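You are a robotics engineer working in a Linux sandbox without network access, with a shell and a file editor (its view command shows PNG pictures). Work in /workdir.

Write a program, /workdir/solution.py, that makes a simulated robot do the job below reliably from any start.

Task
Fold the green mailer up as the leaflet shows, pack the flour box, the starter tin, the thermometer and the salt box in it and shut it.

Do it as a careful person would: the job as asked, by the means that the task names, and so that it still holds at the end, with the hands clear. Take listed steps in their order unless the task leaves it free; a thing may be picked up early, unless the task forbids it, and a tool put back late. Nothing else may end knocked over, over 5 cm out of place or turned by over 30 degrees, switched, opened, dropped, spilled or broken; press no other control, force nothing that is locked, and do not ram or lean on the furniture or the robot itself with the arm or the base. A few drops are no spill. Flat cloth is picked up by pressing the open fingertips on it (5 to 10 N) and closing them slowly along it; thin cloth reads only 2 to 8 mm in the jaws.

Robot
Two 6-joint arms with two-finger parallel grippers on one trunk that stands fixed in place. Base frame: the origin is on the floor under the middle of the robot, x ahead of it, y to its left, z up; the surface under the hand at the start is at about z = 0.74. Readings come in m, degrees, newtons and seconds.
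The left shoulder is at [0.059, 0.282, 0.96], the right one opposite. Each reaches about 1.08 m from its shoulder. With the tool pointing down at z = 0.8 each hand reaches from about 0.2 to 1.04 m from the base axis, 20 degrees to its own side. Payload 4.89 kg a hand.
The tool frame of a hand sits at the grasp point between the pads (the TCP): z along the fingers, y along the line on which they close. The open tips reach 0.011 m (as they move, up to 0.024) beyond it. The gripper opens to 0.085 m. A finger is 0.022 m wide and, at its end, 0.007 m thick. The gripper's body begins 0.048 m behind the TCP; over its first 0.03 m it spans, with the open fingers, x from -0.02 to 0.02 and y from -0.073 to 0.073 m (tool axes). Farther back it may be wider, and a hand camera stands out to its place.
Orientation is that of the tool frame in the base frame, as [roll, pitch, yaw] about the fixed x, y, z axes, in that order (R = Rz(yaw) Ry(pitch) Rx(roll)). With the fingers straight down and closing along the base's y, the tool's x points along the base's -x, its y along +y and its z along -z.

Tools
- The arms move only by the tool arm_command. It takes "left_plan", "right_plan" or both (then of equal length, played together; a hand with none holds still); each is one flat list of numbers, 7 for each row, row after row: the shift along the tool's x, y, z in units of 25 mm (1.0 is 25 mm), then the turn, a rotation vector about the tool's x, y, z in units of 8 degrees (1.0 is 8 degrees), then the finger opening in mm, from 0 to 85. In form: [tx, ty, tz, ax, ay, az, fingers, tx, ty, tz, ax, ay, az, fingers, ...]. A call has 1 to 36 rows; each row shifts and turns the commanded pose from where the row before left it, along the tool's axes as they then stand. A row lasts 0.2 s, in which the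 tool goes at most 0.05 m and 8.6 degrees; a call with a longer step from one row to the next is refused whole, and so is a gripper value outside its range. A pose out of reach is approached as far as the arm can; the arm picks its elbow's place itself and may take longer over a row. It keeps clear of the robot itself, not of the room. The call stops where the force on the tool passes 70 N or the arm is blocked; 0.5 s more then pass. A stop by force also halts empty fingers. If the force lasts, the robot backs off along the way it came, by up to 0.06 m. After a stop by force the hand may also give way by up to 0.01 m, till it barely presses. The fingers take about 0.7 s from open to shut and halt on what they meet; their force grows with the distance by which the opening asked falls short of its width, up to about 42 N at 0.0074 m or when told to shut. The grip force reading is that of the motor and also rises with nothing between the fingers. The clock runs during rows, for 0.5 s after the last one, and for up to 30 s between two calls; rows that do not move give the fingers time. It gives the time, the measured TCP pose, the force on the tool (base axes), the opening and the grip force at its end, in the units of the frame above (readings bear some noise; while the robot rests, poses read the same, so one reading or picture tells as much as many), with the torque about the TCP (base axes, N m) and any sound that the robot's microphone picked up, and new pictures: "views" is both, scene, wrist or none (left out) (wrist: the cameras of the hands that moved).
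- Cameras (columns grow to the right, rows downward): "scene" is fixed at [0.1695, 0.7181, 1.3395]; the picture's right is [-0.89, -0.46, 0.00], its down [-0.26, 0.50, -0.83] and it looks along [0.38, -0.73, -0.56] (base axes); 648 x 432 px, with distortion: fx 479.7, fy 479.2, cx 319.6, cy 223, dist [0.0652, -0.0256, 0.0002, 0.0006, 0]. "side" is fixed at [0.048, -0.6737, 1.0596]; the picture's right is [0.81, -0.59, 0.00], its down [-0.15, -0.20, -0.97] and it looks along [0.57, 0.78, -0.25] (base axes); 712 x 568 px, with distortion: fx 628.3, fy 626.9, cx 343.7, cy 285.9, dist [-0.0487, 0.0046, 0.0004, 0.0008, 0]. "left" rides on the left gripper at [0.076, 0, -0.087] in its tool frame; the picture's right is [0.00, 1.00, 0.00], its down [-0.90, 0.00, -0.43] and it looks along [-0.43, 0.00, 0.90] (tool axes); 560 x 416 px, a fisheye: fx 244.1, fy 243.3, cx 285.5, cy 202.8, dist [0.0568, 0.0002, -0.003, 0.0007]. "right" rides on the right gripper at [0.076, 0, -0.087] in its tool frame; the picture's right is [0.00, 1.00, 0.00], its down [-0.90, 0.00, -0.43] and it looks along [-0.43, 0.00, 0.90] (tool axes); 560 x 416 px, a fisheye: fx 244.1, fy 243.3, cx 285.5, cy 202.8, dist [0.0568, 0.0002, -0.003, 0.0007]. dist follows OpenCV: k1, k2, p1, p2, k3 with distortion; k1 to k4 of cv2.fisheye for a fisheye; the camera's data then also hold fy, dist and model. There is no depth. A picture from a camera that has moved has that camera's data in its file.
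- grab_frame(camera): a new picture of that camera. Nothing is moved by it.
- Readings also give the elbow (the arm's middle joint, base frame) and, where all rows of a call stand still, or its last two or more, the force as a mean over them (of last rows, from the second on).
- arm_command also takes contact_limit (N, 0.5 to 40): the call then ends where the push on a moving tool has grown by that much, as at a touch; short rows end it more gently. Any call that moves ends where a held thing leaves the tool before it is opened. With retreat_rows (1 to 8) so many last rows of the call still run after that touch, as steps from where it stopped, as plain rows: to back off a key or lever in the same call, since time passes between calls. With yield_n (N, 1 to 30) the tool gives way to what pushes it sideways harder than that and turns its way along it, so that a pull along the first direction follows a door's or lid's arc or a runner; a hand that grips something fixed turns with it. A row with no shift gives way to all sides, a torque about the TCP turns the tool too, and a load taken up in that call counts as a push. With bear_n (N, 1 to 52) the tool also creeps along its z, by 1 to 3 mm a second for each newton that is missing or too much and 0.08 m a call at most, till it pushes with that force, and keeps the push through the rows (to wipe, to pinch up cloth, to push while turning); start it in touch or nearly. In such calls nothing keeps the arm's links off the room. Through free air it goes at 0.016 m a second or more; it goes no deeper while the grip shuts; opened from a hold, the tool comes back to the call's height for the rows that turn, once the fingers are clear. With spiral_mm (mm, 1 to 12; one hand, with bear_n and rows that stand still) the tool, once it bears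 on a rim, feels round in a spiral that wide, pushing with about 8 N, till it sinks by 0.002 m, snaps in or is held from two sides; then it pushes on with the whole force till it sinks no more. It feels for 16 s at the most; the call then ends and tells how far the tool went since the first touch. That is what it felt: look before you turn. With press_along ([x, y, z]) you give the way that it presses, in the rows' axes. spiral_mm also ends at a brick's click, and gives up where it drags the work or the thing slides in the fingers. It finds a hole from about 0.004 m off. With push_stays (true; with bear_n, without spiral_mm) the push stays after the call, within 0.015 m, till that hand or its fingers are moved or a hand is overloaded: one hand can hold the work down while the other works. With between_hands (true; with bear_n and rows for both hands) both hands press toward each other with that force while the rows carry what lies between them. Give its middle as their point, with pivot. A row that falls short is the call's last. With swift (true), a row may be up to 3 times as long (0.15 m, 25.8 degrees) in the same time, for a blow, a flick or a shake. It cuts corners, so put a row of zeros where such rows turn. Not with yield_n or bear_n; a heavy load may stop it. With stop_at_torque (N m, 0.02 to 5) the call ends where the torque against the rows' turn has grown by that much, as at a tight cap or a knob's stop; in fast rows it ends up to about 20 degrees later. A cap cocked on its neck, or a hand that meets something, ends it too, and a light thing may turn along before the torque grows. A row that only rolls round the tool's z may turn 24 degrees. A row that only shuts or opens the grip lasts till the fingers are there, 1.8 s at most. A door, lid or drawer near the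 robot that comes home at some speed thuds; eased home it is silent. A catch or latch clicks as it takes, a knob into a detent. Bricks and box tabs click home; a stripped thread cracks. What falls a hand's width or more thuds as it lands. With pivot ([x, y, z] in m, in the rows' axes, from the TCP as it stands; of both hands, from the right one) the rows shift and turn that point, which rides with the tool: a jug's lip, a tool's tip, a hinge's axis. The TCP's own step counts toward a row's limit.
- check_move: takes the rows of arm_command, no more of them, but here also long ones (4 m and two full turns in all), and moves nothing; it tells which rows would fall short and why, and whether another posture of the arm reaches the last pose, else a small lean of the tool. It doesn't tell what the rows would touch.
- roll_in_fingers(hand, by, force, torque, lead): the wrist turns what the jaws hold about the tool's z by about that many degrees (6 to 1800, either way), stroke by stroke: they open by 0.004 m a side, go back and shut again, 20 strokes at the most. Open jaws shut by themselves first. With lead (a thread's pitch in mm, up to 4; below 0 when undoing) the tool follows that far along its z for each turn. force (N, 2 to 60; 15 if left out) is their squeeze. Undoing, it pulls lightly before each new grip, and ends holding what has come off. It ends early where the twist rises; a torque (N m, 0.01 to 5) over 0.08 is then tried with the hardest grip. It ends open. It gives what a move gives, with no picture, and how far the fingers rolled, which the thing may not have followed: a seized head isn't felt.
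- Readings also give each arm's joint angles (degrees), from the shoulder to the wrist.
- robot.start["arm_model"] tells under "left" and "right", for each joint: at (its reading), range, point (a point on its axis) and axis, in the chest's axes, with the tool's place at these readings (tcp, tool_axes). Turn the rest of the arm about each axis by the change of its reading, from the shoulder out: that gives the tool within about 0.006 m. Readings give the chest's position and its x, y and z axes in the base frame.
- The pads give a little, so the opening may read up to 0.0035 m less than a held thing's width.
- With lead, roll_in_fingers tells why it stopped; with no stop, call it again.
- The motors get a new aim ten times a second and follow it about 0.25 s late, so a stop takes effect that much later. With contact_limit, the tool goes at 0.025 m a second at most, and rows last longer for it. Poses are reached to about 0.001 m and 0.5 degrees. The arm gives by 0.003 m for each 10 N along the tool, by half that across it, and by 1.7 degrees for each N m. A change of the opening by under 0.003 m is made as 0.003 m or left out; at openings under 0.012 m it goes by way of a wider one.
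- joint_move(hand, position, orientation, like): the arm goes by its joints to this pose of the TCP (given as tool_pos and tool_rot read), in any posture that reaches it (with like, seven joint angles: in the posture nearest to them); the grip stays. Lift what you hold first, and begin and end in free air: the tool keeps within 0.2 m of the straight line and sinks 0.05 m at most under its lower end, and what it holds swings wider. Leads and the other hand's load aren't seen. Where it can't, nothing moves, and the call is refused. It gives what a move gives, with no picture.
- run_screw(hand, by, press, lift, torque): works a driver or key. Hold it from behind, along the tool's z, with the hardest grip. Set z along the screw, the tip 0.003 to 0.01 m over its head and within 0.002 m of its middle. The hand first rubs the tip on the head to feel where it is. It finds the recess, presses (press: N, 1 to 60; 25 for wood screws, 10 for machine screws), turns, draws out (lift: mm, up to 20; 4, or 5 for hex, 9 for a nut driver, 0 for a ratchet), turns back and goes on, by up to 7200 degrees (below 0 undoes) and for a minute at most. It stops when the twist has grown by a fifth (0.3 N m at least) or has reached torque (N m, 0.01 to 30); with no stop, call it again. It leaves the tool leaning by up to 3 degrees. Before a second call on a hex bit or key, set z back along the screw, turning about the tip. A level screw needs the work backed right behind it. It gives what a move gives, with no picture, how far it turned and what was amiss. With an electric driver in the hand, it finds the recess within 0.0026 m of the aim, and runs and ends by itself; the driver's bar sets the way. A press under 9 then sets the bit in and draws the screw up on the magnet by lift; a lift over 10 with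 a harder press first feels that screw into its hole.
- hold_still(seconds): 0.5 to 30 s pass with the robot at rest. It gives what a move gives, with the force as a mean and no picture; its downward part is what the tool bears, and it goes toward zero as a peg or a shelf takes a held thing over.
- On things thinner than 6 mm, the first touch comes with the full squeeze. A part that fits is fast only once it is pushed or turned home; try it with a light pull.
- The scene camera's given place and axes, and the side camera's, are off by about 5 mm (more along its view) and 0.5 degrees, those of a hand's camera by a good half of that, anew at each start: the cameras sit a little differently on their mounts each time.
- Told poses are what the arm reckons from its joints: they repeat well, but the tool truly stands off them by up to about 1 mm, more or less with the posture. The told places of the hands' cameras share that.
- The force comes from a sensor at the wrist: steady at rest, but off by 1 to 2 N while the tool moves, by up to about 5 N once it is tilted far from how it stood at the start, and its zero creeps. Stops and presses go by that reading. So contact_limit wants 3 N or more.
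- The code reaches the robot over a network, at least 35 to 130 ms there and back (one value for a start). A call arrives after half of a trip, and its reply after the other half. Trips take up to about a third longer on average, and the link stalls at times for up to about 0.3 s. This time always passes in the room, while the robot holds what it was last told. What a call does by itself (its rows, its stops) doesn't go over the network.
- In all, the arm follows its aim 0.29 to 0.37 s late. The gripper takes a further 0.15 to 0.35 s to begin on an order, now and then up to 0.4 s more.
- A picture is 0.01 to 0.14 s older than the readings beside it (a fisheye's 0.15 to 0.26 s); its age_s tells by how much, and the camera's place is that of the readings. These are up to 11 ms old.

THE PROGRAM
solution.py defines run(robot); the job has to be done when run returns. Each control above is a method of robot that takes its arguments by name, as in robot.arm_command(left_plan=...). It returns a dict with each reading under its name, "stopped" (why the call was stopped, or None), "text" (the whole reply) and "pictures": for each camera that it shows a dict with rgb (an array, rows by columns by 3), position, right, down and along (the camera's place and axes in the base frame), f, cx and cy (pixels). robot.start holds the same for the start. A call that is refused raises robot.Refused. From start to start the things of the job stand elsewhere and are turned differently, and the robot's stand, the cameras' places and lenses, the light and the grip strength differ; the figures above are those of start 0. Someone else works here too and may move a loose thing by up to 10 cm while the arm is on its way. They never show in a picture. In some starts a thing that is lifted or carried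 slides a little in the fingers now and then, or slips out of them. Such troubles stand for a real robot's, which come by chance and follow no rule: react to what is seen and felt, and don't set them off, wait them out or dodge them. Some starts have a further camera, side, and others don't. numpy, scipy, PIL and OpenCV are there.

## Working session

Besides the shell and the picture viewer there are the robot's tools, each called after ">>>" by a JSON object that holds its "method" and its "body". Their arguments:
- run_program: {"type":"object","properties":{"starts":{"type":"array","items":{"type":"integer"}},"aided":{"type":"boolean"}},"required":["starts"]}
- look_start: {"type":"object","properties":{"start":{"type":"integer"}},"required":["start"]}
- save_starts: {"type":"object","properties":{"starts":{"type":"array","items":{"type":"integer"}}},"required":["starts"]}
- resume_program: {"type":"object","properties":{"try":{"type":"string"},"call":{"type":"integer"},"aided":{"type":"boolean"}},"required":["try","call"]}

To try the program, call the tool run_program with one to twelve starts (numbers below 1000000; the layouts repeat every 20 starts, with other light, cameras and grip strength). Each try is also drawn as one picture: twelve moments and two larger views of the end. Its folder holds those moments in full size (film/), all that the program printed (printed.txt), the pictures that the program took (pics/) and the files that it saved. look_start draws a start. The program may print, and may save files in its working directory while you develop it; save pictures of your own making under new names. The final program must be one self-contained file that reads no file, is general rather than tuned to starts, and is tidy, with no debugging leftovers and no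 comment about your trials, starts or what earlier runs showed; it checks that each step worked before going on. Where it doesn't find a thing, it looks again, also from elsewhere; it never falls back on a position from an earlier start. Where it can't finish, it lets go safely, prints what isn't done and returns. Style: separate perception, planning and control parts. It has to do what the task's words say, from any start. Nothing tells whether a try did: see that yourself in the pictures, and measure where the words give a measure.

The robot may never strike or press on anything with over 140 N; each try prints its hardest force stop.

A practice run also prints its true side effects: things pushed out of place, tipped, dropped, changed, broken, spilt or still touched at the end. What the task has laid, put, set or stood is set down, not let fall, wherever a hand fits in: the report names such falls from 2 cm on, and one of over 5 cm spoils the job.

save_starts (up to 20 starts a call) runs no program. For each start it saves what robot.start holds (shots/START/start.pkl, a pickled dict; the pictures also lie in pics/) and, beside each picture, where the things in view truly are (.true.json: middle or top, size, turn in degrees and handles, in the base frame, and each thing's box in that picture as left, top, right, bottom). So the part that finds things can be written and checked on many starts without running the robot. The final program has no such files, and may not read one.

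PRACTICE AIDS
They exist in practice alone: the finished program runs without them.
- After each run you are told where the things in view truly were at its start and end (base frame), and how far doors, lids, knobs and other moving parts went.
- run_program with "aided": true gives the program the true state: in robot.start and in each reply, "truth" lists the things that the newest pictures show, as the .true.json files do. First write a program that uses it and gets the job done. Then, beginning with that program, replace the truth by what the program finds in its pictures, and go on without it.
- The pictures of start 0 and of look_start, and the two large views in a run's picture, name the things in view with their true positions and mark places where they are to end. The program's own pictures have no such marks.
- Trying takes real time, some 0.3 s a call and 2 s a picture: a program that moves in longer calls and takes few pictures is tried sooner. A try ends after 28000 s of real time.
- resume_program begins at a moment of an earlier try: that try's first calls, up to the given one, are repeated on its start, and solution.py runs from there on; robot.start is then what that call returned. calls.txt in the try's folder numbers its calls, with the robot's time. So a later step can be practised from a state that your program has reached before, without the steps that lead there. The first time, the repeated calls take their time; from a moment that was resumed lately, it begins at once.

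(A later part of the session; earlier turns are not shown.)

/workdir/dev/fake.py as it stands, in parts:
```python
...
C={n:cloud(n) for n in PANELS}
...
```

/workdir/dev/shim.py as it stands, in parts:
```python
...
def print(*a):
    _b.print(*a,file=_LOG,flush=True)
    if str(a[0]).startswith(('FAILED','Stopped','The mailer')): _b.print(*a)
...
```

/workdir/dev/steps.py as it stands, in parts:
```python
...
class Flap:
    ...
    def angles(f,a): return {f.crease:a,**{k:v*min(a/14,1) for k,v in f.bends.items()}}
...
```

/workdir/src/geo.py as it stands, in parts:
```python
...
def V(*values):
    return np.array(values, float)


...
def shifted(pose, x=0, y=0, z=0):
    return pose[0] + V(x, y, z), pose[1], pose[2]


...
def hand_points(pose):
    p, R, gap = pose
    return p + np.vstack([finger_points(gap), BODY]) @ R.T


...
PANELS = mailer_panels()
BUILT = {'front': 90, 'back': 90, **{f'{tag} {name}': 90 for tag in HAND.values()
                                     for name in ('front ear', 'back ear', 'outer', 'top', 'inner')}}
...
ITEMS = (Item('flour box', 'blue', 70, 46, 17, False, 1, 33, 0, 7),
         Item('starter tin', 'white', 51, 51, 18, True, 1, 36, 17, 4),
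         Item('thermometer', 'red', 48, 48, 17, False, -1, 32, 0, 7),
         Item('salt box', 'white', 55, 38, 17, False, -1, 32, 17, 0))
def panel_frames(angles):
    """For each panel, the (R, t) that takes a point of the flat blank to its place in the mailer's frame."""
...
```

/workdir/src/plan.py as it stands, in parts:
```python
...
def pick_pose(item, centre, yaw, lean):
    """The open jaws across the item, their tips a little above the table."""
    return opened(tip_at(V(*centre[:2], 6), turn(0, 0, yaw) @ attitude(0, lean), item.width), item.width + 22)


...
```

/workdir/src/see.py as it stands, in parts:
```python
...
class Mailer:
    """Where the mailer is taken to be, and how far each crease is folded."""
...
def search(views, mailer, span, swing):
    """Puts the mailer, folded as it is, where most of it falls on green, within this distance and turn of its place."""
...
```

```bash
cd /workdir && ./sm 056; ./lg 056_start116 20 45 | cut -c1-150; ./lg 056_start116 205 240 | cut -c1-150
```

```text
start101 OK qmin 0.6 err  clicks 4 B39 B93 lt90 rt90 lw107 rw107 T58 L71 L90
start103 OK qmin 0.59 err  clicks 4 B39 B93 rt90 lt90 rw105 lw103 T58 L71 L90
start105 OK qmin 0.65 err  clicks 4 B40 B93 rt90 lt90 rw104 lw104 T58 L72 L90
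  FAILED [246] pack: the thing left the fingers
  again [251] pack starter tin after:  F=92 B=90 lfe=90 lbe=90 lo=90 lt=90 li=90 rfe=90 rbe=90 ro=90 rt=90 ri=90
start107 OK qmin 0.66 err  clicks 4 B39 B93 lt90 rt90 lw107 rw103 T58 L71 L90
start110 OK qmin 0.62 err  clicks 4 B38 B93 rt90 lt0 lt90 rw105 lw106 T57 L72 L90
  FAILED [199] roll_side_wall: the side wall does not fold flat
  again [207] roll_side_wall 1 after:  F=90 B=89 lfe=80 lbe=80 rfe=90 rbe=90 ro=90 rt=90 ri=90
start112 NOT DONE qmin 0.62 err  clicks 4 B39 B93 rt90 lt90
  FAILED [311] pack: the salt box is not to be seen within reach
  again [315] pack salt box after:  F=92 B=90 lfe=90 lbe=90 lo=90 lt=90 li=90 rfe=90 rbe=90 ro=90 rt=90 ri=90
  FAILED [345] pack: the salt box is not to be seen within reach
  again [349] pack salt box after:  F=93 B=90 lfe=90 lbe=90 lo=90 lt=90 li=90 rfe=90 rbe=90 ro=90 rt=90 ri=90
  FAILED [379] pack: the salt box is not to be seen within reach
  again [383] pack salt box after:  F=93 B=90 lfe=90 lbe=90 lo=90 lt=90 li=90 rfe=90 rbe=90 ro=90 rt=90 ri=90
  FAILED [413] pack: the salt box is not to be seen within reach
  Stopped: could not pack the salt box (the salt box is not to be seen within reach). Not done: pack it, shut it.
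start116 OK qmin 0.76 err  clicks 4 B33 B93 rt90 lt90 rw105 lw104 T57 L71 L90
  FAILED [36] crease_front: the edge of the front wall was not felt
start118 OK qmin 0.59 err  clicks 4 B39 B93 lt90 rt90 lw109 rw109 T57 L71 L90
[20] r [  30.4 -215.1  249.9] F[-0.1 -0.1 -0.6] g20.4
sight flour box span (320, 240): (array([-148.,  173.]), 201) true None
sight flour box span (320, 240): None true None
sight starter tin span (320, 240): (array([-278.,  228.]), 211) true None
sight starter tin span (320, 240): None true None
sight thermometer span (320, 240): (array([  71.8, -293.7]), 171) true None
sight thermometer span (320, 240): (array([  72.9, -292.6]), 81) true None
sight salt box span (320, 240): None true None
sight salt box span (320, 240): None true None
[22] r [  33.  -217.3  250. ] F[ 0.3 -0.4 -0.5] g20.4
LOOK [25] t38 q [0.98] at 692.7 -5.9 -30.8  |
DO [25] crease_front 11.5
[26] r [ 5.2  0.3 48. ] F[-0.1  0.1  0.2] g85.2
[27] r [ 5.6  0.3 22.9] F[ 0.5 -0.1  0. ] g85.2
[28] r [ 5.6  0.8 15.9] F[-7.2 -8.6 33. ] g85.6
[31] l [-133.6    1.3   30.7] F[0.1 0.2 0.9] g50.0
[32] l [-133.2    1.6   22.4] F[0.1 0.3 0.5] g50.0
[34] l [-121.6    1.5   23.5] F[-3.5  0.8  5.1] g50.0
[35] l [-118.3    1.8   23.7] F[-2.7  0.1  4.3] g50.0
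[36] l [-113.7    1.8   23.9] F[-1.8  0.5  2.2] g50.0
FAILED [36] crease_front: the edge of the front wall was not felt
[37] l [-113.4    4.2  112.2] F[-0.1 -0.4  0.7] g50.0
[38] r [ 6.2  0.8 16.3] F[0.2 0.6 9. ] g85.6
[39] r [ 41.9   0.1 101.8] F[ 0.3 -0.4 -0.6] g85.2
[40] l [-58.9 215.9 250.4] F[-0.1 -0.1 -0.9] g20.0 r [  31.4 -215.3  234.2] F[ 0.9 -0.1 -0.8] g19.6
LOOK [43] t66 q [0.97] at 693.1 -6.2 -30.8  |
DO [43] crease_front 12.5
[44] r [ 6.1 -0.8 46.4] F[ 0.5 -0.1 -0.5] g85.2
[45] r [ 6.6 -0.6 22. ] F[ 0.5 -0.1  0. ] g85.2
[205] r [-55.8 -48.7  53.6] F[0.1 0.3 0.3] g2.8
[208] l [ -9.8 253.7 143.8] F[ 0.9 -0.9  0.3] g0.0
[209] l [ -8.8 273.8  43.5] F[ 0.7 -0.5  1. ] g0.0 r [-56.  -63.2  62.8] F[-0.2  0.8 -0.6] g2.8
[210] l [ -9.  213.7  43.5] F[-0.2 -0.3  0.2] g0.0
[211] r [-56.1 -49.3  53.5] F[-0.3  0.1  0.4] g2.8
[212] l [-9.8 75.7 81.9] F[-0.1  0.1  2.5] g42.4
[213] l [-9.6 75.9 45.9] F[-0.1 -0.2  3. ] g42.8
[214] l [-10.3  90.1  50.6] F[-0.1 -4.  -3.9] g9.6
[215] l [-9.5 89.4 43.6] F[-6.  -3.8 19.3] g9.2
[216] l [-9.7 90.5 42.7] F[0.2 0.1 0.9] g30.4
[217] l [ -1.1  90.3 106.9] F[-0.2  0.9  0.8] g0.0
[218] l [-1.  90.4 93.2] F[-0.7  0.9  0.6] g0.0
[219] ['heard: click, click']
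[219] l [-1.2 90.3 93. ] F[-0.   0.9  0.5] g0.0
[220] l [-11.2  90.5 130.4] F[-0.5  1.2  1.1] g0.0
[221] r [-56.1 -49.4  53.5] F[ 0.1  0.5 -0.5] g26.0
[222] r [-56.  -96.2 128.5] F[-0.   1.  -0.5] g26.0
[223] l [ 30.4 216.2 250.2] F[ 0.   0.3 -0.2] g20.0 r [  29.7 -215.1  249.3] F[-0.2  0.1 -0.4] g20.0
LOOK [226] t527 q [0.84] at 662.1 -46.0 -13.0  | F=91 B=90 lfe=90 lbe=90 lo=90 lt=90 li=90 rfe=90 rbe=90 ro=90 rt=90 ri=90
DO [226] pack flour box
sight flour box span (320, 240): (array([-67.7, 255.9]), 183) true None
check: every row is in reach
[228] l [-71.5 257.1 138. ] F[-0.1 -0.1  0.4] g68.4
sight flour box span 25: (array([-67.9, 256.2]), 183) true None
check: every row is in reach
[232] l [-71.5 257.1  82.7] F[-0.4  0.9  1.1] g68.4
sight flour box span 8: (array([-67.7, 255.9]), 183) true None
[235] l [-71.4 256.8  57. ] F[-0.5  1.2  1.4] g68.4
[236] l [-71.5 256.5  27.4] F[-0.7  0.5  1.2] g68.4
[237] l [-71.6 256.5  27.5] F[-0.7  0.4  1.1] g46.0
[238] l [ -8.3 201.6  66.5] F[-0.5  0.6  0.7] g46.0
[239] l [ -8.2 201.1  66.4] F[-0.6  0.8  0.4] g46.0
```

```bash
cd /workdir && ./lg 056_start110 185 240 | cut -c1-150; ./lg 056_start105 225 265 | cut -c1-150
```

```text
LOOK [185] t429 q [0.82] at 601.7 -4.2 2.0  | F=90 B=89 lfe=80 lbe=80 rfe=90 rbe=90 ro=90 rt=90 ri=90
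DO [185] roll_side_wall 1
[186] r [-54.1 -71.6  93.2] F[-0.1 -1.1 -1.7] g43.9
[187] r [-54.5 -47.8  55.1] F[-0.2 -1.3 -1.8] g43.9
[188] r [-54.5 -47.8  55. ] F[-0.5 -1.5 -1.4] g2.9
[191] l [ -9.7 253.6 144. ] F[-0.3 -1.1  2.1] g0.0
[192] l [ -9.5 273.7  44.2] F[-0.5 -1.1  2. ] g0.0 r [-53.7 -62.5  64.7] F[-0.1 -0.9 -2. ] g2.9
[193] l [ -9.5 213.4  44. ] F[-0.3 -0.4  1.8] g0.0
[194] r [-52.4 -50.3  63.5] F[-0.7 -9.  19.3] g3.2
[195] l [-10.   75.3  80.9] F[-0.5  0.3  0.7] g42.0
[196] l [-9.9 76.2 45. ] F[-0.4  0.7  0.3] g42.0
[197] l [-9.9 90.5 52.8] F[-0.4 -0.8  0.2] g3.2
[198] l [-10.   90.6  52.6] F[0.4 0.2 0.1] g2.9
[199] l [-10.2  90.6  52.4] F[-0.5 -0.2 -0.2] g3.2
FAILED [199] roll_side_wall: the side wall does not fold flat
[200] l [-10.4  90.6  52.6] F[-0.7  0.4 -0.1] g26.0
[201] l [-22.1  90.8 130.1] F[-0.4  0.7 -0.1] g26.0
[202] r [-53.  -49.   63.1] F[-0.2 -0.8 -2.1] g26.0
[203] r [-54.4 -95.6 130.6] F[-0.4 -0.9 -1.1] g26.0
[204] l [ 30.5 215.8 250.5] F[-0.3 -0.2  0.2] g20.0 r [  30.3 -215.5  251. ] F[ 0.5 -0.6 -0.6] g20.0
LOOK [207] t489 q [0.85] at 602.7 -4.2 2.8  | F=90 B=89 lfe=80 lbe=80 rfe=90 rbe=90 ro=90 rt=90 ri=90
DO [207] roll_side_wall 1
[208] r [-54.1 -72.5  93.9] F[-0.3 -1.1 -1.4] g43.9
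[209] r [-53.9 -48.5  55.7] F[-0.5 -1.3 -2.3] g43.9
[210] r [-53.9 -48.5  55.6] F[-0.3 -1.6 -2. ] g2.9
[213] l [ -9.7 253.8 143.8] F[-0.4 -0.9  1.7] g0.0
[214] l [ -9.6 274.3  43.9] F[-0.1 -0.6  2.1] g0.0 r [-54.1 -63.1  65.1] F[-0.7 -1.3 -3.7] g2.9
[215] l [ -9.6 213.8  43.2] F[-0.4 -0.2  1.7] g0.0
[216] r [-53.3 -48.3  55.9] F[-0.4 -0.4 -1.2] g2.9
[217] l [-9.9 76.6 81.6] F[0.1 0.1 2.6] g42.8
[218] l [-9.7 76.3 45.3] F[-0.1 -0.1  3. ] g42.4
[219] l [-10.4  91.6  51.2] F[ 1.1  1.7 -5.5] g9.6
[220] l [-10.   91.2  42.3] F[-4.5  3.1 18.8] g9.2
[221] l [-9.9 91.2 42.3] F[-0.4  0.5  0.8] g30.4
[222] l [ -1.4  90.9 106.3] F[-0.7  0.6  0.8] g0.0
[223] l [-1.2 90.7 92.4] F[-0.4  0.8  0.2] g0.0
[224] ['heard: click, click']
[224] l [-1.4 91.  92.1] F[-0.4  0.7 -0.1] g0.0
[225] l [-10.8  90.8 130.7] F[-0.2  1.   0.2] g0.0
[226] r [-53.6 -48.6  55.5] F[-0.1 -1.1 -1.7] g26.0
[227] r [-54.1 -95.5 130.2] F[-0.8 -0.9 -2.3] g26.0
[228] l [ 30.7 216.2 250.3] F[-0.9 -0.6  0.4] g20.0 r [  30.3 -216.   251.4] F[-0.  -0.6 -0.6] g20.0
LOOK [231] t549 q [0.88] at 603.3 -3.7 3.2  | F=89 B=89 lfe=90 lbe=90 lo=90 lt=90 li=90 rfe=90 rbe=90 ro=90 rt=90 ri=90
DO [231] pack flour box
sight flour box span (320, 240): None true None
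[232] l [ 50.3 291.2 260.6] F[-0.5 -0.7  0.7] g85.2
sight flour box span (320, 240): (array([204.9, 169.5]), 126) true None
check: every row is in reach
[236] l [203.  175.1 138. ] F[-0.4  0.1  0.8] g68.4
sight flour box span 25: (array([204.8, 168.2]), 126) true None
check: every row is in reach
[240] l [202.4 174.   82.6] F[0.1 0.1 0.5] g68.4
sight flour box span 8: (array([205.1, 168.5]), 126) true None
[225] l [ -5.9  30.8 121.9] F[-0.8 -0.1  0.7] g51.3
[226] l [ -8.   29.6 130.4] F[-0.  -0.2  0.2] g51.3
[227] l [ 29.  215.4 250.6] F[ 0.4  0.1 -0.7] g20.0
LOOK [230] t491 q [0.71] at 589.4 -85.9 -0.0  | F=90 B=90 lfe=90 lbe=90 lo=90 lt=90 li=90 rfe=90 rbe=90 ro=90 rt=90 ri=90
DO [230] pack starter tin
sight starter tin span (320, 240): (array([-88.9, 266. ]), 90) true None
check: every row is in reach
[232] l [-94.9 266.3 137.1] F[0.4 0.4 1. ] g72.8
sight starter tin span 25: (array([-88.4, 265.5]), 90) true None
check: every row is in reach
[236] l [-93.8 266.   81.8] F[-0.3  0.2  1.9] g72.8
sight starter tin span 8: (array([-87.9, 265.5]), 180) true None
[239] l [-93.8 265.9  57.3] F[-0.5 -0.7  1.4] g72.8
[240] l [-94.  265.8  27. ] F[0.5 0.5 0.9] g72.8
[241] l [-94.1 265.8  27.2] F[0.5 0.5 1. ] g50.8
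[242] l [ -9.8 200.   66.2] F[0.4 0.2 1.2] g50.8
[243] l [ -9.8 200.2  66.3] F[0.3 0.3 0.7] g50.8
[246]  stopped in row 4 (left hand): the held thing left the tool; the comman
[246] l [ -7.6 124.6 107.1] F[ 0.9 -0.5  1. ] g46.1
FAILED [246] pack: the thing left the fingers
[247] l [-13.1 123.  129.5] F[-0.3 -0.4  0. ] g46.1
[248] l [ 30.1 214.9 250.2] F[ 0.9 -0.4 -0.2] g20.0
LOOK [251] t512 q [0.68] at 588.7 -86.0 -0.1  | F=92 B=90 lfe=90 lbe=90 lo=90 lt=90 li=90 rfe=90 rbe=90 ro=90 rt=90 ri=90
DO [251] pack starter tin
sight starter tin span (320, 240): (array([-10.1, 215.5]), 90) true None
check: every row is in reach
[253] l [-15.3 215.3 136.7] F[ 0.5 -0.2  1.5] g73.1
sight starter tin span 25: (array([ -9.6, 215.5]), 180) true None
check: every row is in reach
[257] l [-15.2 215.1  81.6] F[0.4 0.2 1.3] g73.1
sight starter tin span 8: (array([ -9.1, 215. ]), 180) true None
[260] l [-15.1 215.   56.7] F[-0.1 -0.8  1.3] g73.1
[261] l [-14.2 215.2  26.6] F[-0.5 -0.5  0.7] g73.1
[262] l [-14.1 215.2  26.8] F[-0.2 -0.5  1.1] g51.3
[263] l [-10.2 200.3  66. ] F[0.3 0.3 0.9] g51.3
[264] l [-10.2 200.3  66. ] F[-0.   0.2  0.8] g51.3
```

View /workdir/runs/056_start112/film.png

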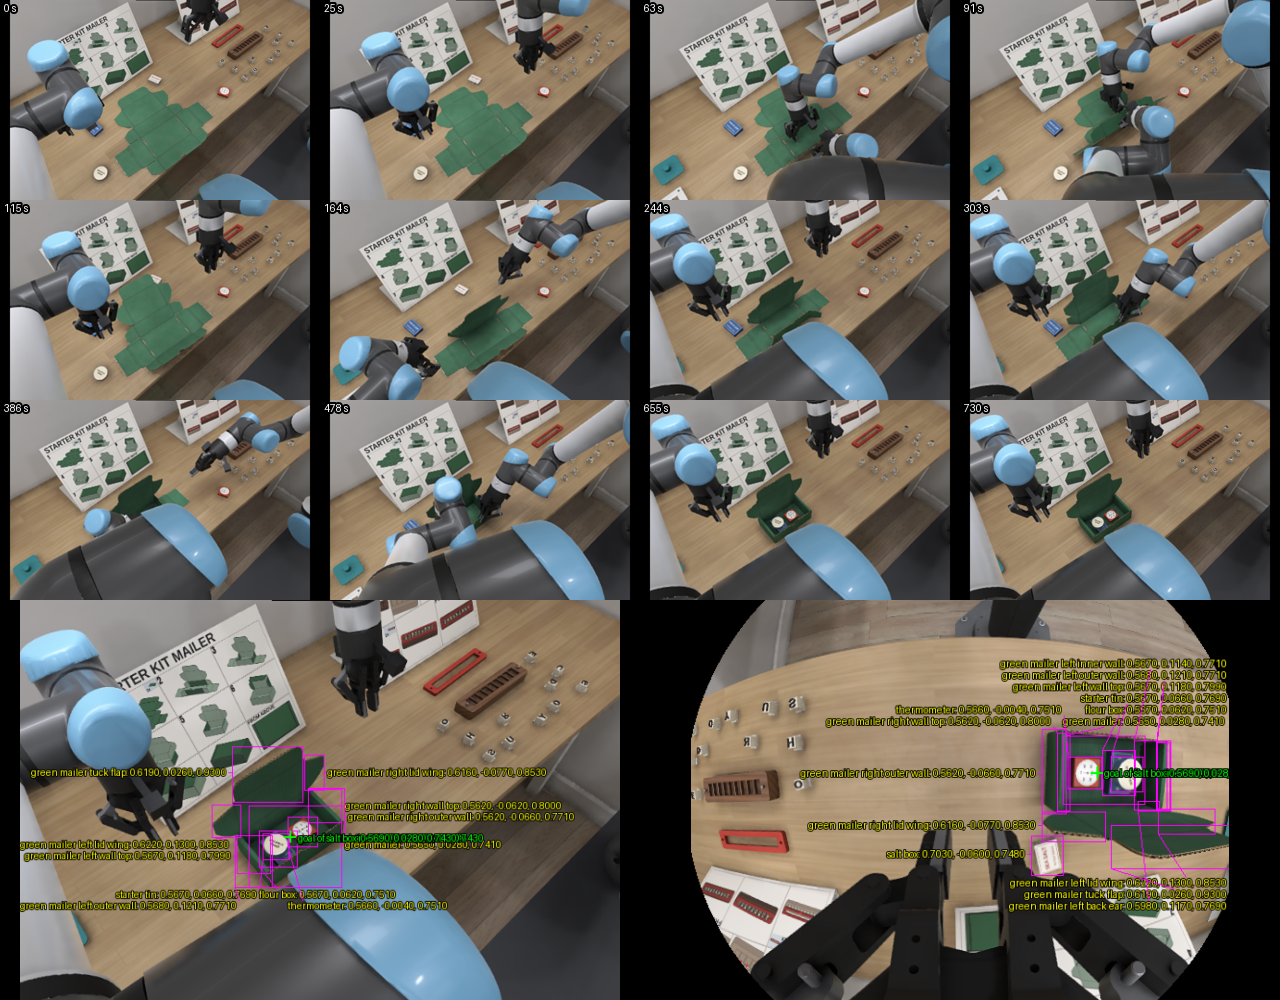

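```bash
cd /workdir && grep -n "sight salt\|^DO\|^LOOK" runs/056_start112/log.txt | cut -c1-130 | head -70; ./lg 056_start116 4 12 | cut -c1-150;  ./lg 056_start116 43 62 | cut -c1-150
```

```text
2:LOOK [4] t4 q [0.83] at 458.5 8.1 -4.1  | 
9:LOOK [11] t16 q [0.88] at 458.8 8.5 -4.2  | 
21:   sight salt box span (320, 240): None true None
22:   sight salt box span (320, 240): (array([ 261.9, -134.2]), 24) true None
24:LOOK [25] t38 q [0.97] at 457.7 5.8 -4.3  | 
26:DO [25] crease_front 11.5
40:LOOK [44] t73 q [0.97] at 459.2 6.6 -4.5  | F=34
42:DO [44] crease_back
55:LOOK [63] t116 q [0.95] at 458.8 7.4 -4.8  | F=36 B=39
57:DO [63] raise_wall back -1
70:LOOK [80] t169 q [0.81] at 458.2 7.7 -5.0  | F=36 B=99 lbe=-38 rbe=-38
72:DO [80] raise_wall front -1
84:LOOK [96] t219 q [0.62] at 465.6 7.8 -3.5  | F=96 B=100 lfe=-38 lbe=-38 rfe=-38 rbe=-38
86:DO [96] slide_into_reach
90:   sight salt box span (320, 240): None true None
98:LOOK [108] t245 q [0.79] at 569.4 27.7 -1.4  | F=89 B=97 lfe=-38 lbe=-38 rfe=-38 rbe=-38
100:DO [108] fold_ears -1
112:LOOK [126] t293 q [0.88] at 568.9 27.7 -1.4  | F=90 B=82 lfe=-38 lbe=-38 rfe=80 rbe=80
114:DO [126] fold_ears 1
126:LOOK [144] t341 q [0.89] at 566.6 27.9 -1.3  | F=90 B=80 lfe=80 lbe=80 rfe=80 rbe=80
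128:DO [144] right_back_wall
138:LOOK [159] t371 q [0.89] at 566.3 27.6 -1.4  | F=91 B=93 lfe=80 lbe=80 rfe=80 rbe=80
140:DO [159] roll_side_wall -1
161:LOOK [183] t432 q [0.89] at 566.4 27.9 -1.5  | F=91 B=90 lfe=80 lbe=80 rfe=90 rbe=90 ro=90 rt=90 ri=90
163:DO [183] roll_side_wall 1
184:LOOK [207] t493 q [0.92] at 565.6 27.6 -1.7  | F=89 B=90 lfe=90 lbe=90 lo=90 lt=90 li=90 rfe=90 rbe=90 ro=90 rt=90 ri=90
186:DO [207] pack flour box
208:LOOK [234] t527 q [0.89] at 565.8 27.5 -1.7  | F=90 B=90 lfe=90 lbe=90 lo=90 lt=90 li=90 rfe=90 rbe=90 ro=90 rt=90 ri=90
210:DO [234] pack starter tin
229:LOOK [257] t556 q [0.89] at 565.5 27.5 -1.8  | F=91 B=90 lfe=90 lbe=90 lo=90 lt=90 li=90 rfe=90 rbe=90 ro=90 rt=90 ri=90
231:DO [257] pack thermometer
251:LOOK [281] t586 q [0.9] at 564.6 27.7 -1.6  | F=93 B=90 lfe=90 lbe=90 lo=90 lt=90 li=90 rfe=90 rbe=90 ro=90 rt=90 ri=90
253:DO [281] pack salt box
254:   sight salt box span (320, 240): None true None
256:   sight salt box span (320, 240): None true None
258:   sight salt box span (320, 240): None true None
260:   sight salt box span (320, 240): None true None
262:   sight salt box span (320, 240): None true None
264:   sight salt box span (320, 240): None true None
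265:   sight salt box span (320, 240): None true None
267:   sight salt box span (320, 240): None true None
269:   sight salt box span (320, 240): None true None
271:   sight salt box span (320, 240): None true None
273:   sight salt box span (320, 240): None true None
275:   sight salt box span (320, 240): None true None
278:LOOK [315] t621 q [0.89] at 564.7 27.5 -1.7  | F=92 B=90 lfe=90 lbe=90 lo=90 lt=90 li=90 rfe=90 rbe=90 ro=90 rt=90 ri=90
280:DO [315] pack salt box
281:   sight salt box span (320, 240): None true None
283:   sight salt box span (320, 240): None true None
285:   sight salt box span (320, 240): None true None
287:   sight salt box span (320, 240): None true None
289:   sight salt box span (320, 240): None true None
291:   sight salt box span (320, 240): None true None
292:   sight salt box span (320, 240): None true None
294:   sight salt box span (320, 240): None true None
296:   sight salt box span (320, 240): None true None
298:   sight salt box span (320, 240): None true None
300:   sight salt box span (320, 240): None true None
302:   sight salt box span (320, 240): None true None
305:LOOK [349] t656 q [0.88] at 564.6 27.5 -1.6  | F=93 B=90 lfe=90 lbe=90 lo=90 lt=90 li=90 rfe=90 rbe=90 ro=90 rt=90 ri=90
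307:DO [349] pack salt box
308:   sight salt box span (320, 240): None true None
310:   sight salt box span (320, 240): None true None
312:   sight salt box span (320, 240): None true None
314:   sight salt box span (320, 240): None true None
316:   sight salt box span (320, 240): None true None
318:   sight salt box span (320, 240): None true None
319:   sight salt box span (320, 240): None true None
321:   sight salt box span (320, 240): None true None
323:   sight salt box span (320, 240): None true None
LOOK [4] t4 q [0.89] at 693.7 -9.0 -30.7  |
[5] l [-43.9  -1.2  49.1] F[ 0.2  0.6 -0.1] g50.4
[6]  stopped in row 1 (left hand): the force on the tool changed by as much
[6] l [-43.5  -0.9  24.1] F[-0.6  0.4  2.5] g50.4
[7] l [-44.   -1.1 113.1] F[-0.8  0.6 -0.6] g50.4
[8] l [-59.7 215.3 249.7] F[ 0.6 -0.2 -1. ] g20.4
LOOK [11] t15 q [0.87] at 693.6 -9.2 -30.7  |
[12] l [ 20.4 129.7 200.1] F[0.9 0.2 0.3] g85.2
LOOK [43] t66 q [0.97] at 693.1 -6.2 -30.8  |
DO [43] crease_front 12.5
[44] r [ 6.1 -0.8 46.4] F[ 0.5 -0.1 -0.5] g85.2
[45] r [ 6.6 -0.6 22. ] F[ 0.5 -0.1  0. ] g85.2
[46] r [ 6.5 -0.1 15.9] F[-7.7 -5.1 32.9] g85.6
[49] l [-133.6    1.3   30.2] F[ 0.4 -0.   0.6] g50.0
[50] l [-133.2    1.8   22.9] F[-0.1  0.2  0.3] g50.0
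[52] l [-123.7    1.6   22.2] F[-7.7  1.1  1.1] g50.0
[53] l [-121.9    2.1   22.1] F[-9.6  1.5  2.7] g50.0
[54] l [-121.5    2.2   22.2] F[-12.4   1.    3.3] g50.0
[55] l [-120.7   -3.3   25.6] F[-12.4   1.5  -1.3] g49.6
[56] l [-85.7   0.6  60.1] F[-6.3  0.1  1.6] g50.0
[57] l [-132.3   40.5  135.9] F[-0.5  1.4  1.7] g50.0
[58] r [ 8.8 -0.3 16.4] F[ 3.9 -0.3  7.2] g85.6
[59] r [ 42.9  -0.9 101.7] F[-0.1 -0.3 -0.1] g85.2
[60] l [-59.4 216.2 250.4] F[-0.5 -0.5 -0.3] g20.0 r [  31.9 -215.8  234.7] F[ 0.3 -0.4 -0.7] g19.6
```

```bash
cd /workdir && python3 - <<'EOF'
import glob,re
for d in sorted(glob.glob('runs/04[0-4]*')+glob.glob('runs/05[26]*')):
    L=open(d+'/log.txt').read().split('\n')
    try: i=next(k for k,l in enumerate(L) if 'crease_front' in l)
    except StopIteration: continue
    z=re.search(r"'z': ([\d.]+)",L[i-1])
    M=[re.sub(r'\s+',' ',l.strip()) for l in L[i+1:i+14] if re.match(r'\s+\[\d+\] [lr] ',l)]
    k=next((j for j,l in enumerate(M) if re.search(r'\[-13\d\.\d* +\S+ +2[0-4]',l)),None)
    f=lambda l:[float(x) for x in re.findall(r'-?\d+\.\d*',l)]
    print(d[5:],z and round(float(z[1])-740,2),' | '.join('x%.1f z%.1f Fx%.1f Fz%.1f'%tuple(f(l)[j] for j in (0,2,3,5)) for l in M[k:k+3]) if k is not None else '')
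EOF
```

```text
040_start16 0.25 x-132.8 z22.0 Fx0.3 Fz0.8 | x-124.3 z21.8 Fx-9.4 Fz3.7 | x-123.6 z21.9 Fx-11.0 Fz4.1
040_start6 0.05 x-133.3 z21.9 Fx-1.4 Fz0.2 | x-124.3 z21.8 Fx-9.7 Fz1.4 | x-123.8 z21.8 Fx-11.4 Fz1.9
041_start10 -0.04 x-134.0 z22.0 Fx0.4 Fz0.0 | x-123.3 z22.8 Fx-4.2 Fz1.6 | x-122.1 z22.9 Fx-8.7 Fz3.3
041_start12 0.25 x-133.8 z22.4 Fx0.1 Fz0.0 | x-123.8 z22.0 Fx-7.7 Fz0.8 | x-123.4 z22.0 Fx-9.5 Fz1.6
041_start18 -0.25 x-133.7 z22.2 Fx-0.1 Fz0.0 | x-124.6 z22.3 Fx-10.4 Fz1.2 | x-124.4 z22.2 Fx-12.1 Fz4.2
041_start5 1.2 x-133.8 z22.0 Fx0.7 Fz-0.3 | x-123.5 z22.2 Fx-5.5 Fz0.5 | x-122.6 z22.0 Fx-9.6 Fz1.3
041_start7 -0.06 x-132.3 z21.4 Fx0.5 Fz0.1 | x-123.4 z21.6 Fx-9.6 Fz3.3 | x-122.8 z21.6 Fx-9.9 Fz1.7
041_start8 -0.01 x-133.7 z22.1 Fx-0.1 Fz0.6 | x-124.9 z22.2 Fx-9.2 Fz4.0 | x-124.0 z22.2 Fx-11.2 Fz2.9Traceback (most recent call last):
  File "<stdin>", line 3, in <module>
FileNotFoundError: [Errno 2] No such file or directory: 'runs/042_start12/log.txt'
```

```bash
cd /workdir && python3 - <<'EOF'
from PIL import Image
import glob
fs=sorted(glob.glob('runs/056_start112/pics/*_right.png')); print([f.split('/')[-1][:3] for f in fs][:30])
sel=[f for f in fs if int(f.split('/')[-1][:3]) in range(55,170)]
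sel=sel[:9]; print(sel)
o=Image.new('RGB',(560*3,416*3))
for i,f in enumerate(sel): o.paste(Image.open(f),((i%3)*560,(i//3)*416))
o.save('tmp/a.png')
EOF
```

```text
['000', '004', '013', '023', '030', '055', '081', '087', '102', '108', '122', '128', '136', '141', '157', '177', '183', '194', '199', '221', '247', '266', '275', '291', '299', '304', '308', '324', '328', '331']
['runs/056_start112/pics/055_right.png', 'runs/056_start112/pics/081_right.png', 'runs/056_start112/pics/087_right.png', 'runs/056_start112/pics/102_right.png', 'runs/056_start112/pics/108_right.png', 'runs/056_start112/pics/122_right.png', 'runs/056_start112/pics/128_right.png', 'runs/056_start112/pics/136_right.png', 'runs/056_start112/pics/141_right.png']
```

View /workdir/tmp/a.png

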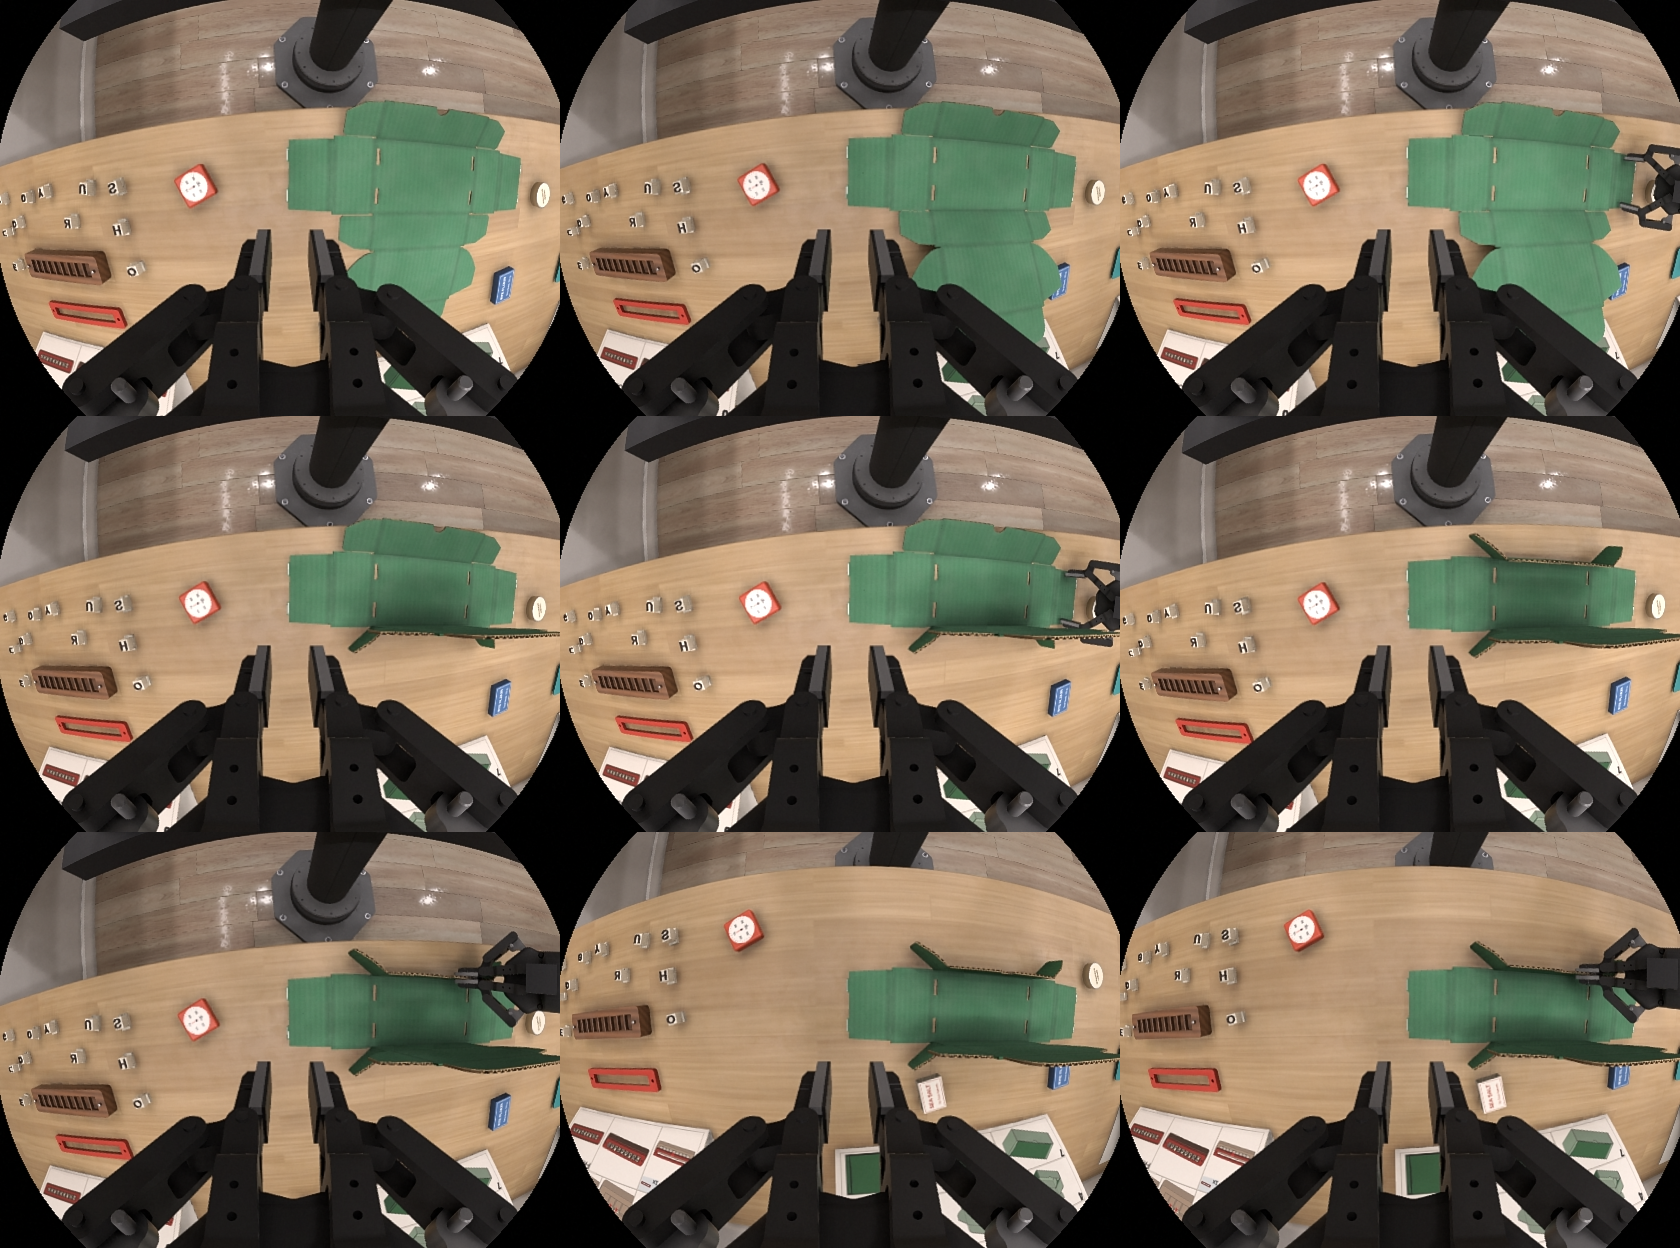

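```bash
cd /workdir && python3 - <<'EOF'
import glob,re,os
for d in sorted(glob.glob('runs/04[2-4]*')+glob.glob('runs/05[26]*')):
    if not os.path.exists(d+'/log.txt'): continue
    L=open(d+'/log.txt').read().split('\n')
    try: i=next(k for k,l in enumerate(L) if 'crease_front' in l)
    except StopIteration: continue
    z=re.search(r"'z': ([\d.]+)",L[i-1])
    M=[re.sub(r'\s+',' ',l.strip()) for l in L[i+1:i+14] if re.match(r'\s+\[\d+\] [lr] ',l)]
    k=next((j for j,l in enumerate(M) if re.search(r'\[-13\d\.\d* +\S+ +2[0-4]',l)),None)
    f=lambda l:[float(x) for x in re.findall(r'-?\d+\.\d*',l)]
    print(d[5:],z and round(float(z[1])-740,2),' | '.join('x%.1f z%.1f Fx%.1f Fz%.1f'%tuple(f(l)[j] for j in (0,2,3,5)) for l in M[k:k+3]) if k is not None else '')
EOF
cat > tmp/map.py <<'EOF'
import sys
exec(open('dev/fake.py').read().split("if __name__")[0])
m=Mailer(0,0,0); m.angles.update(BUILT)
fr=panel_frames(m.angles); tree=cKDTree(np.vstack([C[n]@fr[n][0].T+fr[n][1] for n in PANELS]))
def cl(p): return min(tree.query(hand_points(p)[::2],distance_upper_bound=40)[0].min(),40)
item=ITEMS[0]; side=1
print('      ',*[f'{y:4d}' for y in range(130,231,15)])
for x in range(-180,300,40):
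    row=[]
    for y in range(130,231,15):
        worst=99
        for iy in range(0,180,30):
            best=0
            for yaw in np.arange((iy+150)%180-150,151,180):
                for lean in (-14,0):
                    p=pick_pose(item,V(x,y,0),yaw,lean)
                    c=min(cl(shifted(p,z=z)) for z in (0,55,110))
                    if c>best:
                        c=min(c,*(cl(shifted(p,y=d,z=38)) for d in (30,60)))
                    best=max(best,c)
            worst=min(worst,best)
        row.append(worst)
    print(f'{x:6d}',*[f'{v:4.0f}' for v in row])
EOF
python3 tmp/map.py
```

```text
043_start1 -0.05 x-133.9 z21.6 Fx-0.7 Fz0.5 | x-125.0 z21.8 Fx-7.4 Fz1.4 | x-123.8 z21.7 Fx-11.5 Fz2.1
043_start13 -0.37 x-133.7 z23.0 Fx-0.3 Fz0.5 | x-124.2 z21.6 Fx-7.2 Fz1.8 | x-123.0 z21.7 Fx-10.8 Fz3.2
043_start25 -0.67 x-133.0 z22.4 Fx-0.3 Fz0.2 | x-123.6 z22.2 Fx-9.3 Fz2.0 | x-123.3 z22.1 Fx-11.8 Fz3.1
043_start28 0.23 x-133.9 z21.9 Fx0.4 Fz0.5 | x-123.9 z21.5 Fx-6.7 Fz2.3 | x-122.9 z21.4 Fx-8.8 Fz2.5
043_start3 0.15 x-133.0 z22.2 Fx0.2 Fz0.1 | x-124.1 z22.1 Fx-8.7 Fz3.7 | x-123.3 z22.4 Fx-11.3 Fz4.1
043_start32 0.05 x-134.3 z21.9 Fx-0.7 Fz-0.4 | x-124.4 z21.5 Fx-8.3 Fz1.0 | x-123.7 z21.7 Fx-10.8 Fz1.3
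044_start0 0.04 x-133.6 z22.4 Fx0.5 Fz-0.1 | x-125.2 z21.8 Fx-10.1 Fz1.8 | x-123.9 z25.0 Fx-7.3 Fz-0.4
044_start11 0.03 x-133.2 z23.0 Fx0.3 Fz0.8 | x-124.3 z21.6 Fx-8.5 Fz1.5 | x-123.2 z21.9 Fx-11.5 Fz2.1
044_start2 0.15 x-133.7 z22.2 Fx-0.4 Fz0.5 | x-123.9 z22.4 Fx-5.7 Fz3.0 | x-122.4 z22.4 Fx-11.8 Fz4.2
044_start33 0.08 x-133.1 z21.9 Fx-0.0 Fz-0.1 | x-123.6 z22.0 Fx-3.6 Fz1.4 | x-121.3 z21.6 Fx-9.4 Fz2.4
044_start4 0.16 x-133.1 z21.6 Fx-0.5 Fz0.3 | x-123.8 z21.8 Fx-10.5 Fz3.6 | x-123.7 z21.8 Fx-10.2 Fz3.5
044_start9 -0.24 x-132.7 z22.0 Fx-0.2 Fz0.4 | x-124.1 z21.6 Fx-11.6 Fz4.0 | x-123.1 z25.1 Fx-6.4 Fz-0.5
052_start14 -0.05 x-133.5 z22.2 Fx-0.1 Fz0.1 | x-123.8 z22.1 Fx-6.4 Fz0.4 | x-122.9 z21.9 Fx-9.4 Fz1.0
052_start15 0.05 x-133.5 z21.9 Fx-0.1 Fz0.0 | x-124.8 z21.8 Fx-10.2 Fz1.3 | x-124.7 z21.8 Fx-10.0 Fz1.5
052_start17 0.12 x-133.0 z22.3 Fx-0.5 Fz0.1 | x-124.2 z22.0 Fx-8.3 Fz0.8 | x-123.0 z22.0 Fx-11.5 Fz1.3
052_start19 0.22 x-133.7 z22.4 Fx-0.4 Fz-0.4 | x-123.3 z22.4 Fx-8.1 Fz4.3 | x-123.2 z22.3 Fx-9.6 Fz4.0
052_start24 -0.1 x-133.2 z21.9 Fx-0.7 Fz0.7 | x-124.4 z21.8 Fx-8.8 Fz1.5 | x-123.6 z21.7 Fx-11.0 Fz2.2
052_start29 -0.08 x-132.8 z22.0 Fx-0.7 Fz-0.2 | x-123.8 z22.4 Fx-8.5 Fz3.2 | x-122.5 z22.2 Fx-11.5 Fz0.9
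056_start101 0.24 x-134.1 z22.1 Fx-0.1 Fz0.7 | x-125.6 z21.7 Fx-11.2 Fz2.4 | x-124.2 z25.4 Fx-9.6 Fz-0.9
056_start103 0.47 x-134.4 z21.7 Fx0.2 Fz0.6 | x-125.0 z22.2 Fx-8.2 Fz4.4 | x-124.6 z22.1 Fx-9.4 Fz4.5
056_start105 0.02 x-133.7 z21.8 Fx-0.2 Fz0.6 | x-124.7 z21.9 Fx-11.3 Fz4.6 | x-123.6 z25.0 Fx-8.0 Fz-0.5
056_start107 -0.36 x-133.8 z22.3 Fx-0.3 Fz0.2 | x-124.8 z21.8 Fx-10.0 Fz1.7 | x-124.0 z21.7 Fx-11.9 Fz2.3
056_start110 -0.42 x-134.0 z22.3 Fx0.1 Fz0.5 | x-123.8 z22.0 Fx-6.9 Fz1.7 | x-122.0 z22.1 Fx-10.4 Fz1.2
056_start112 0.5 x-133.0 z22.5 Fx-0.6 Fz-0.6 | x-123.6 z22.6 Fx-7.3 Fz1.4 | x-122.4 z22.3 Fx-11.9 Fz3.7
056_start116 0.96 x-133.2 z22.4 Fx0.1 Fz0.5 | x-121.6 z23.5 Fx-3.5 Fz5.1 | x-118.3 z23.7 Fx-2.7 Fz4.3
056_start118 0.57 x-133.8 z22.3 Fx-0.1 Fz0.7 | x-124.8 z22.5 Fx-8.9 Fz1.5 | x-124.5 z22.4 Fx-11.1 Fz3.8
        130  145  160  175  190  205  220
  -180   40   40   40   40   40   40   40
  -140   28   34   40   40   40   40   40
  -100    3   12   16   27   40   40   40
   -60    1    1    5   17   31   40   40
   -20    1    1    1   15   28   38   40
    20    1    1    1    2    2   17   32
    60    1    1    2    5    6    7   19
   100    1    2    3   13   13   19   32
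   140    9    9   11   24   36   40   40
   180   31   31   31   38   40   40   40
   220   40   40   40   40   40   40   40
   260   40   40   40   40   40   40   40
```

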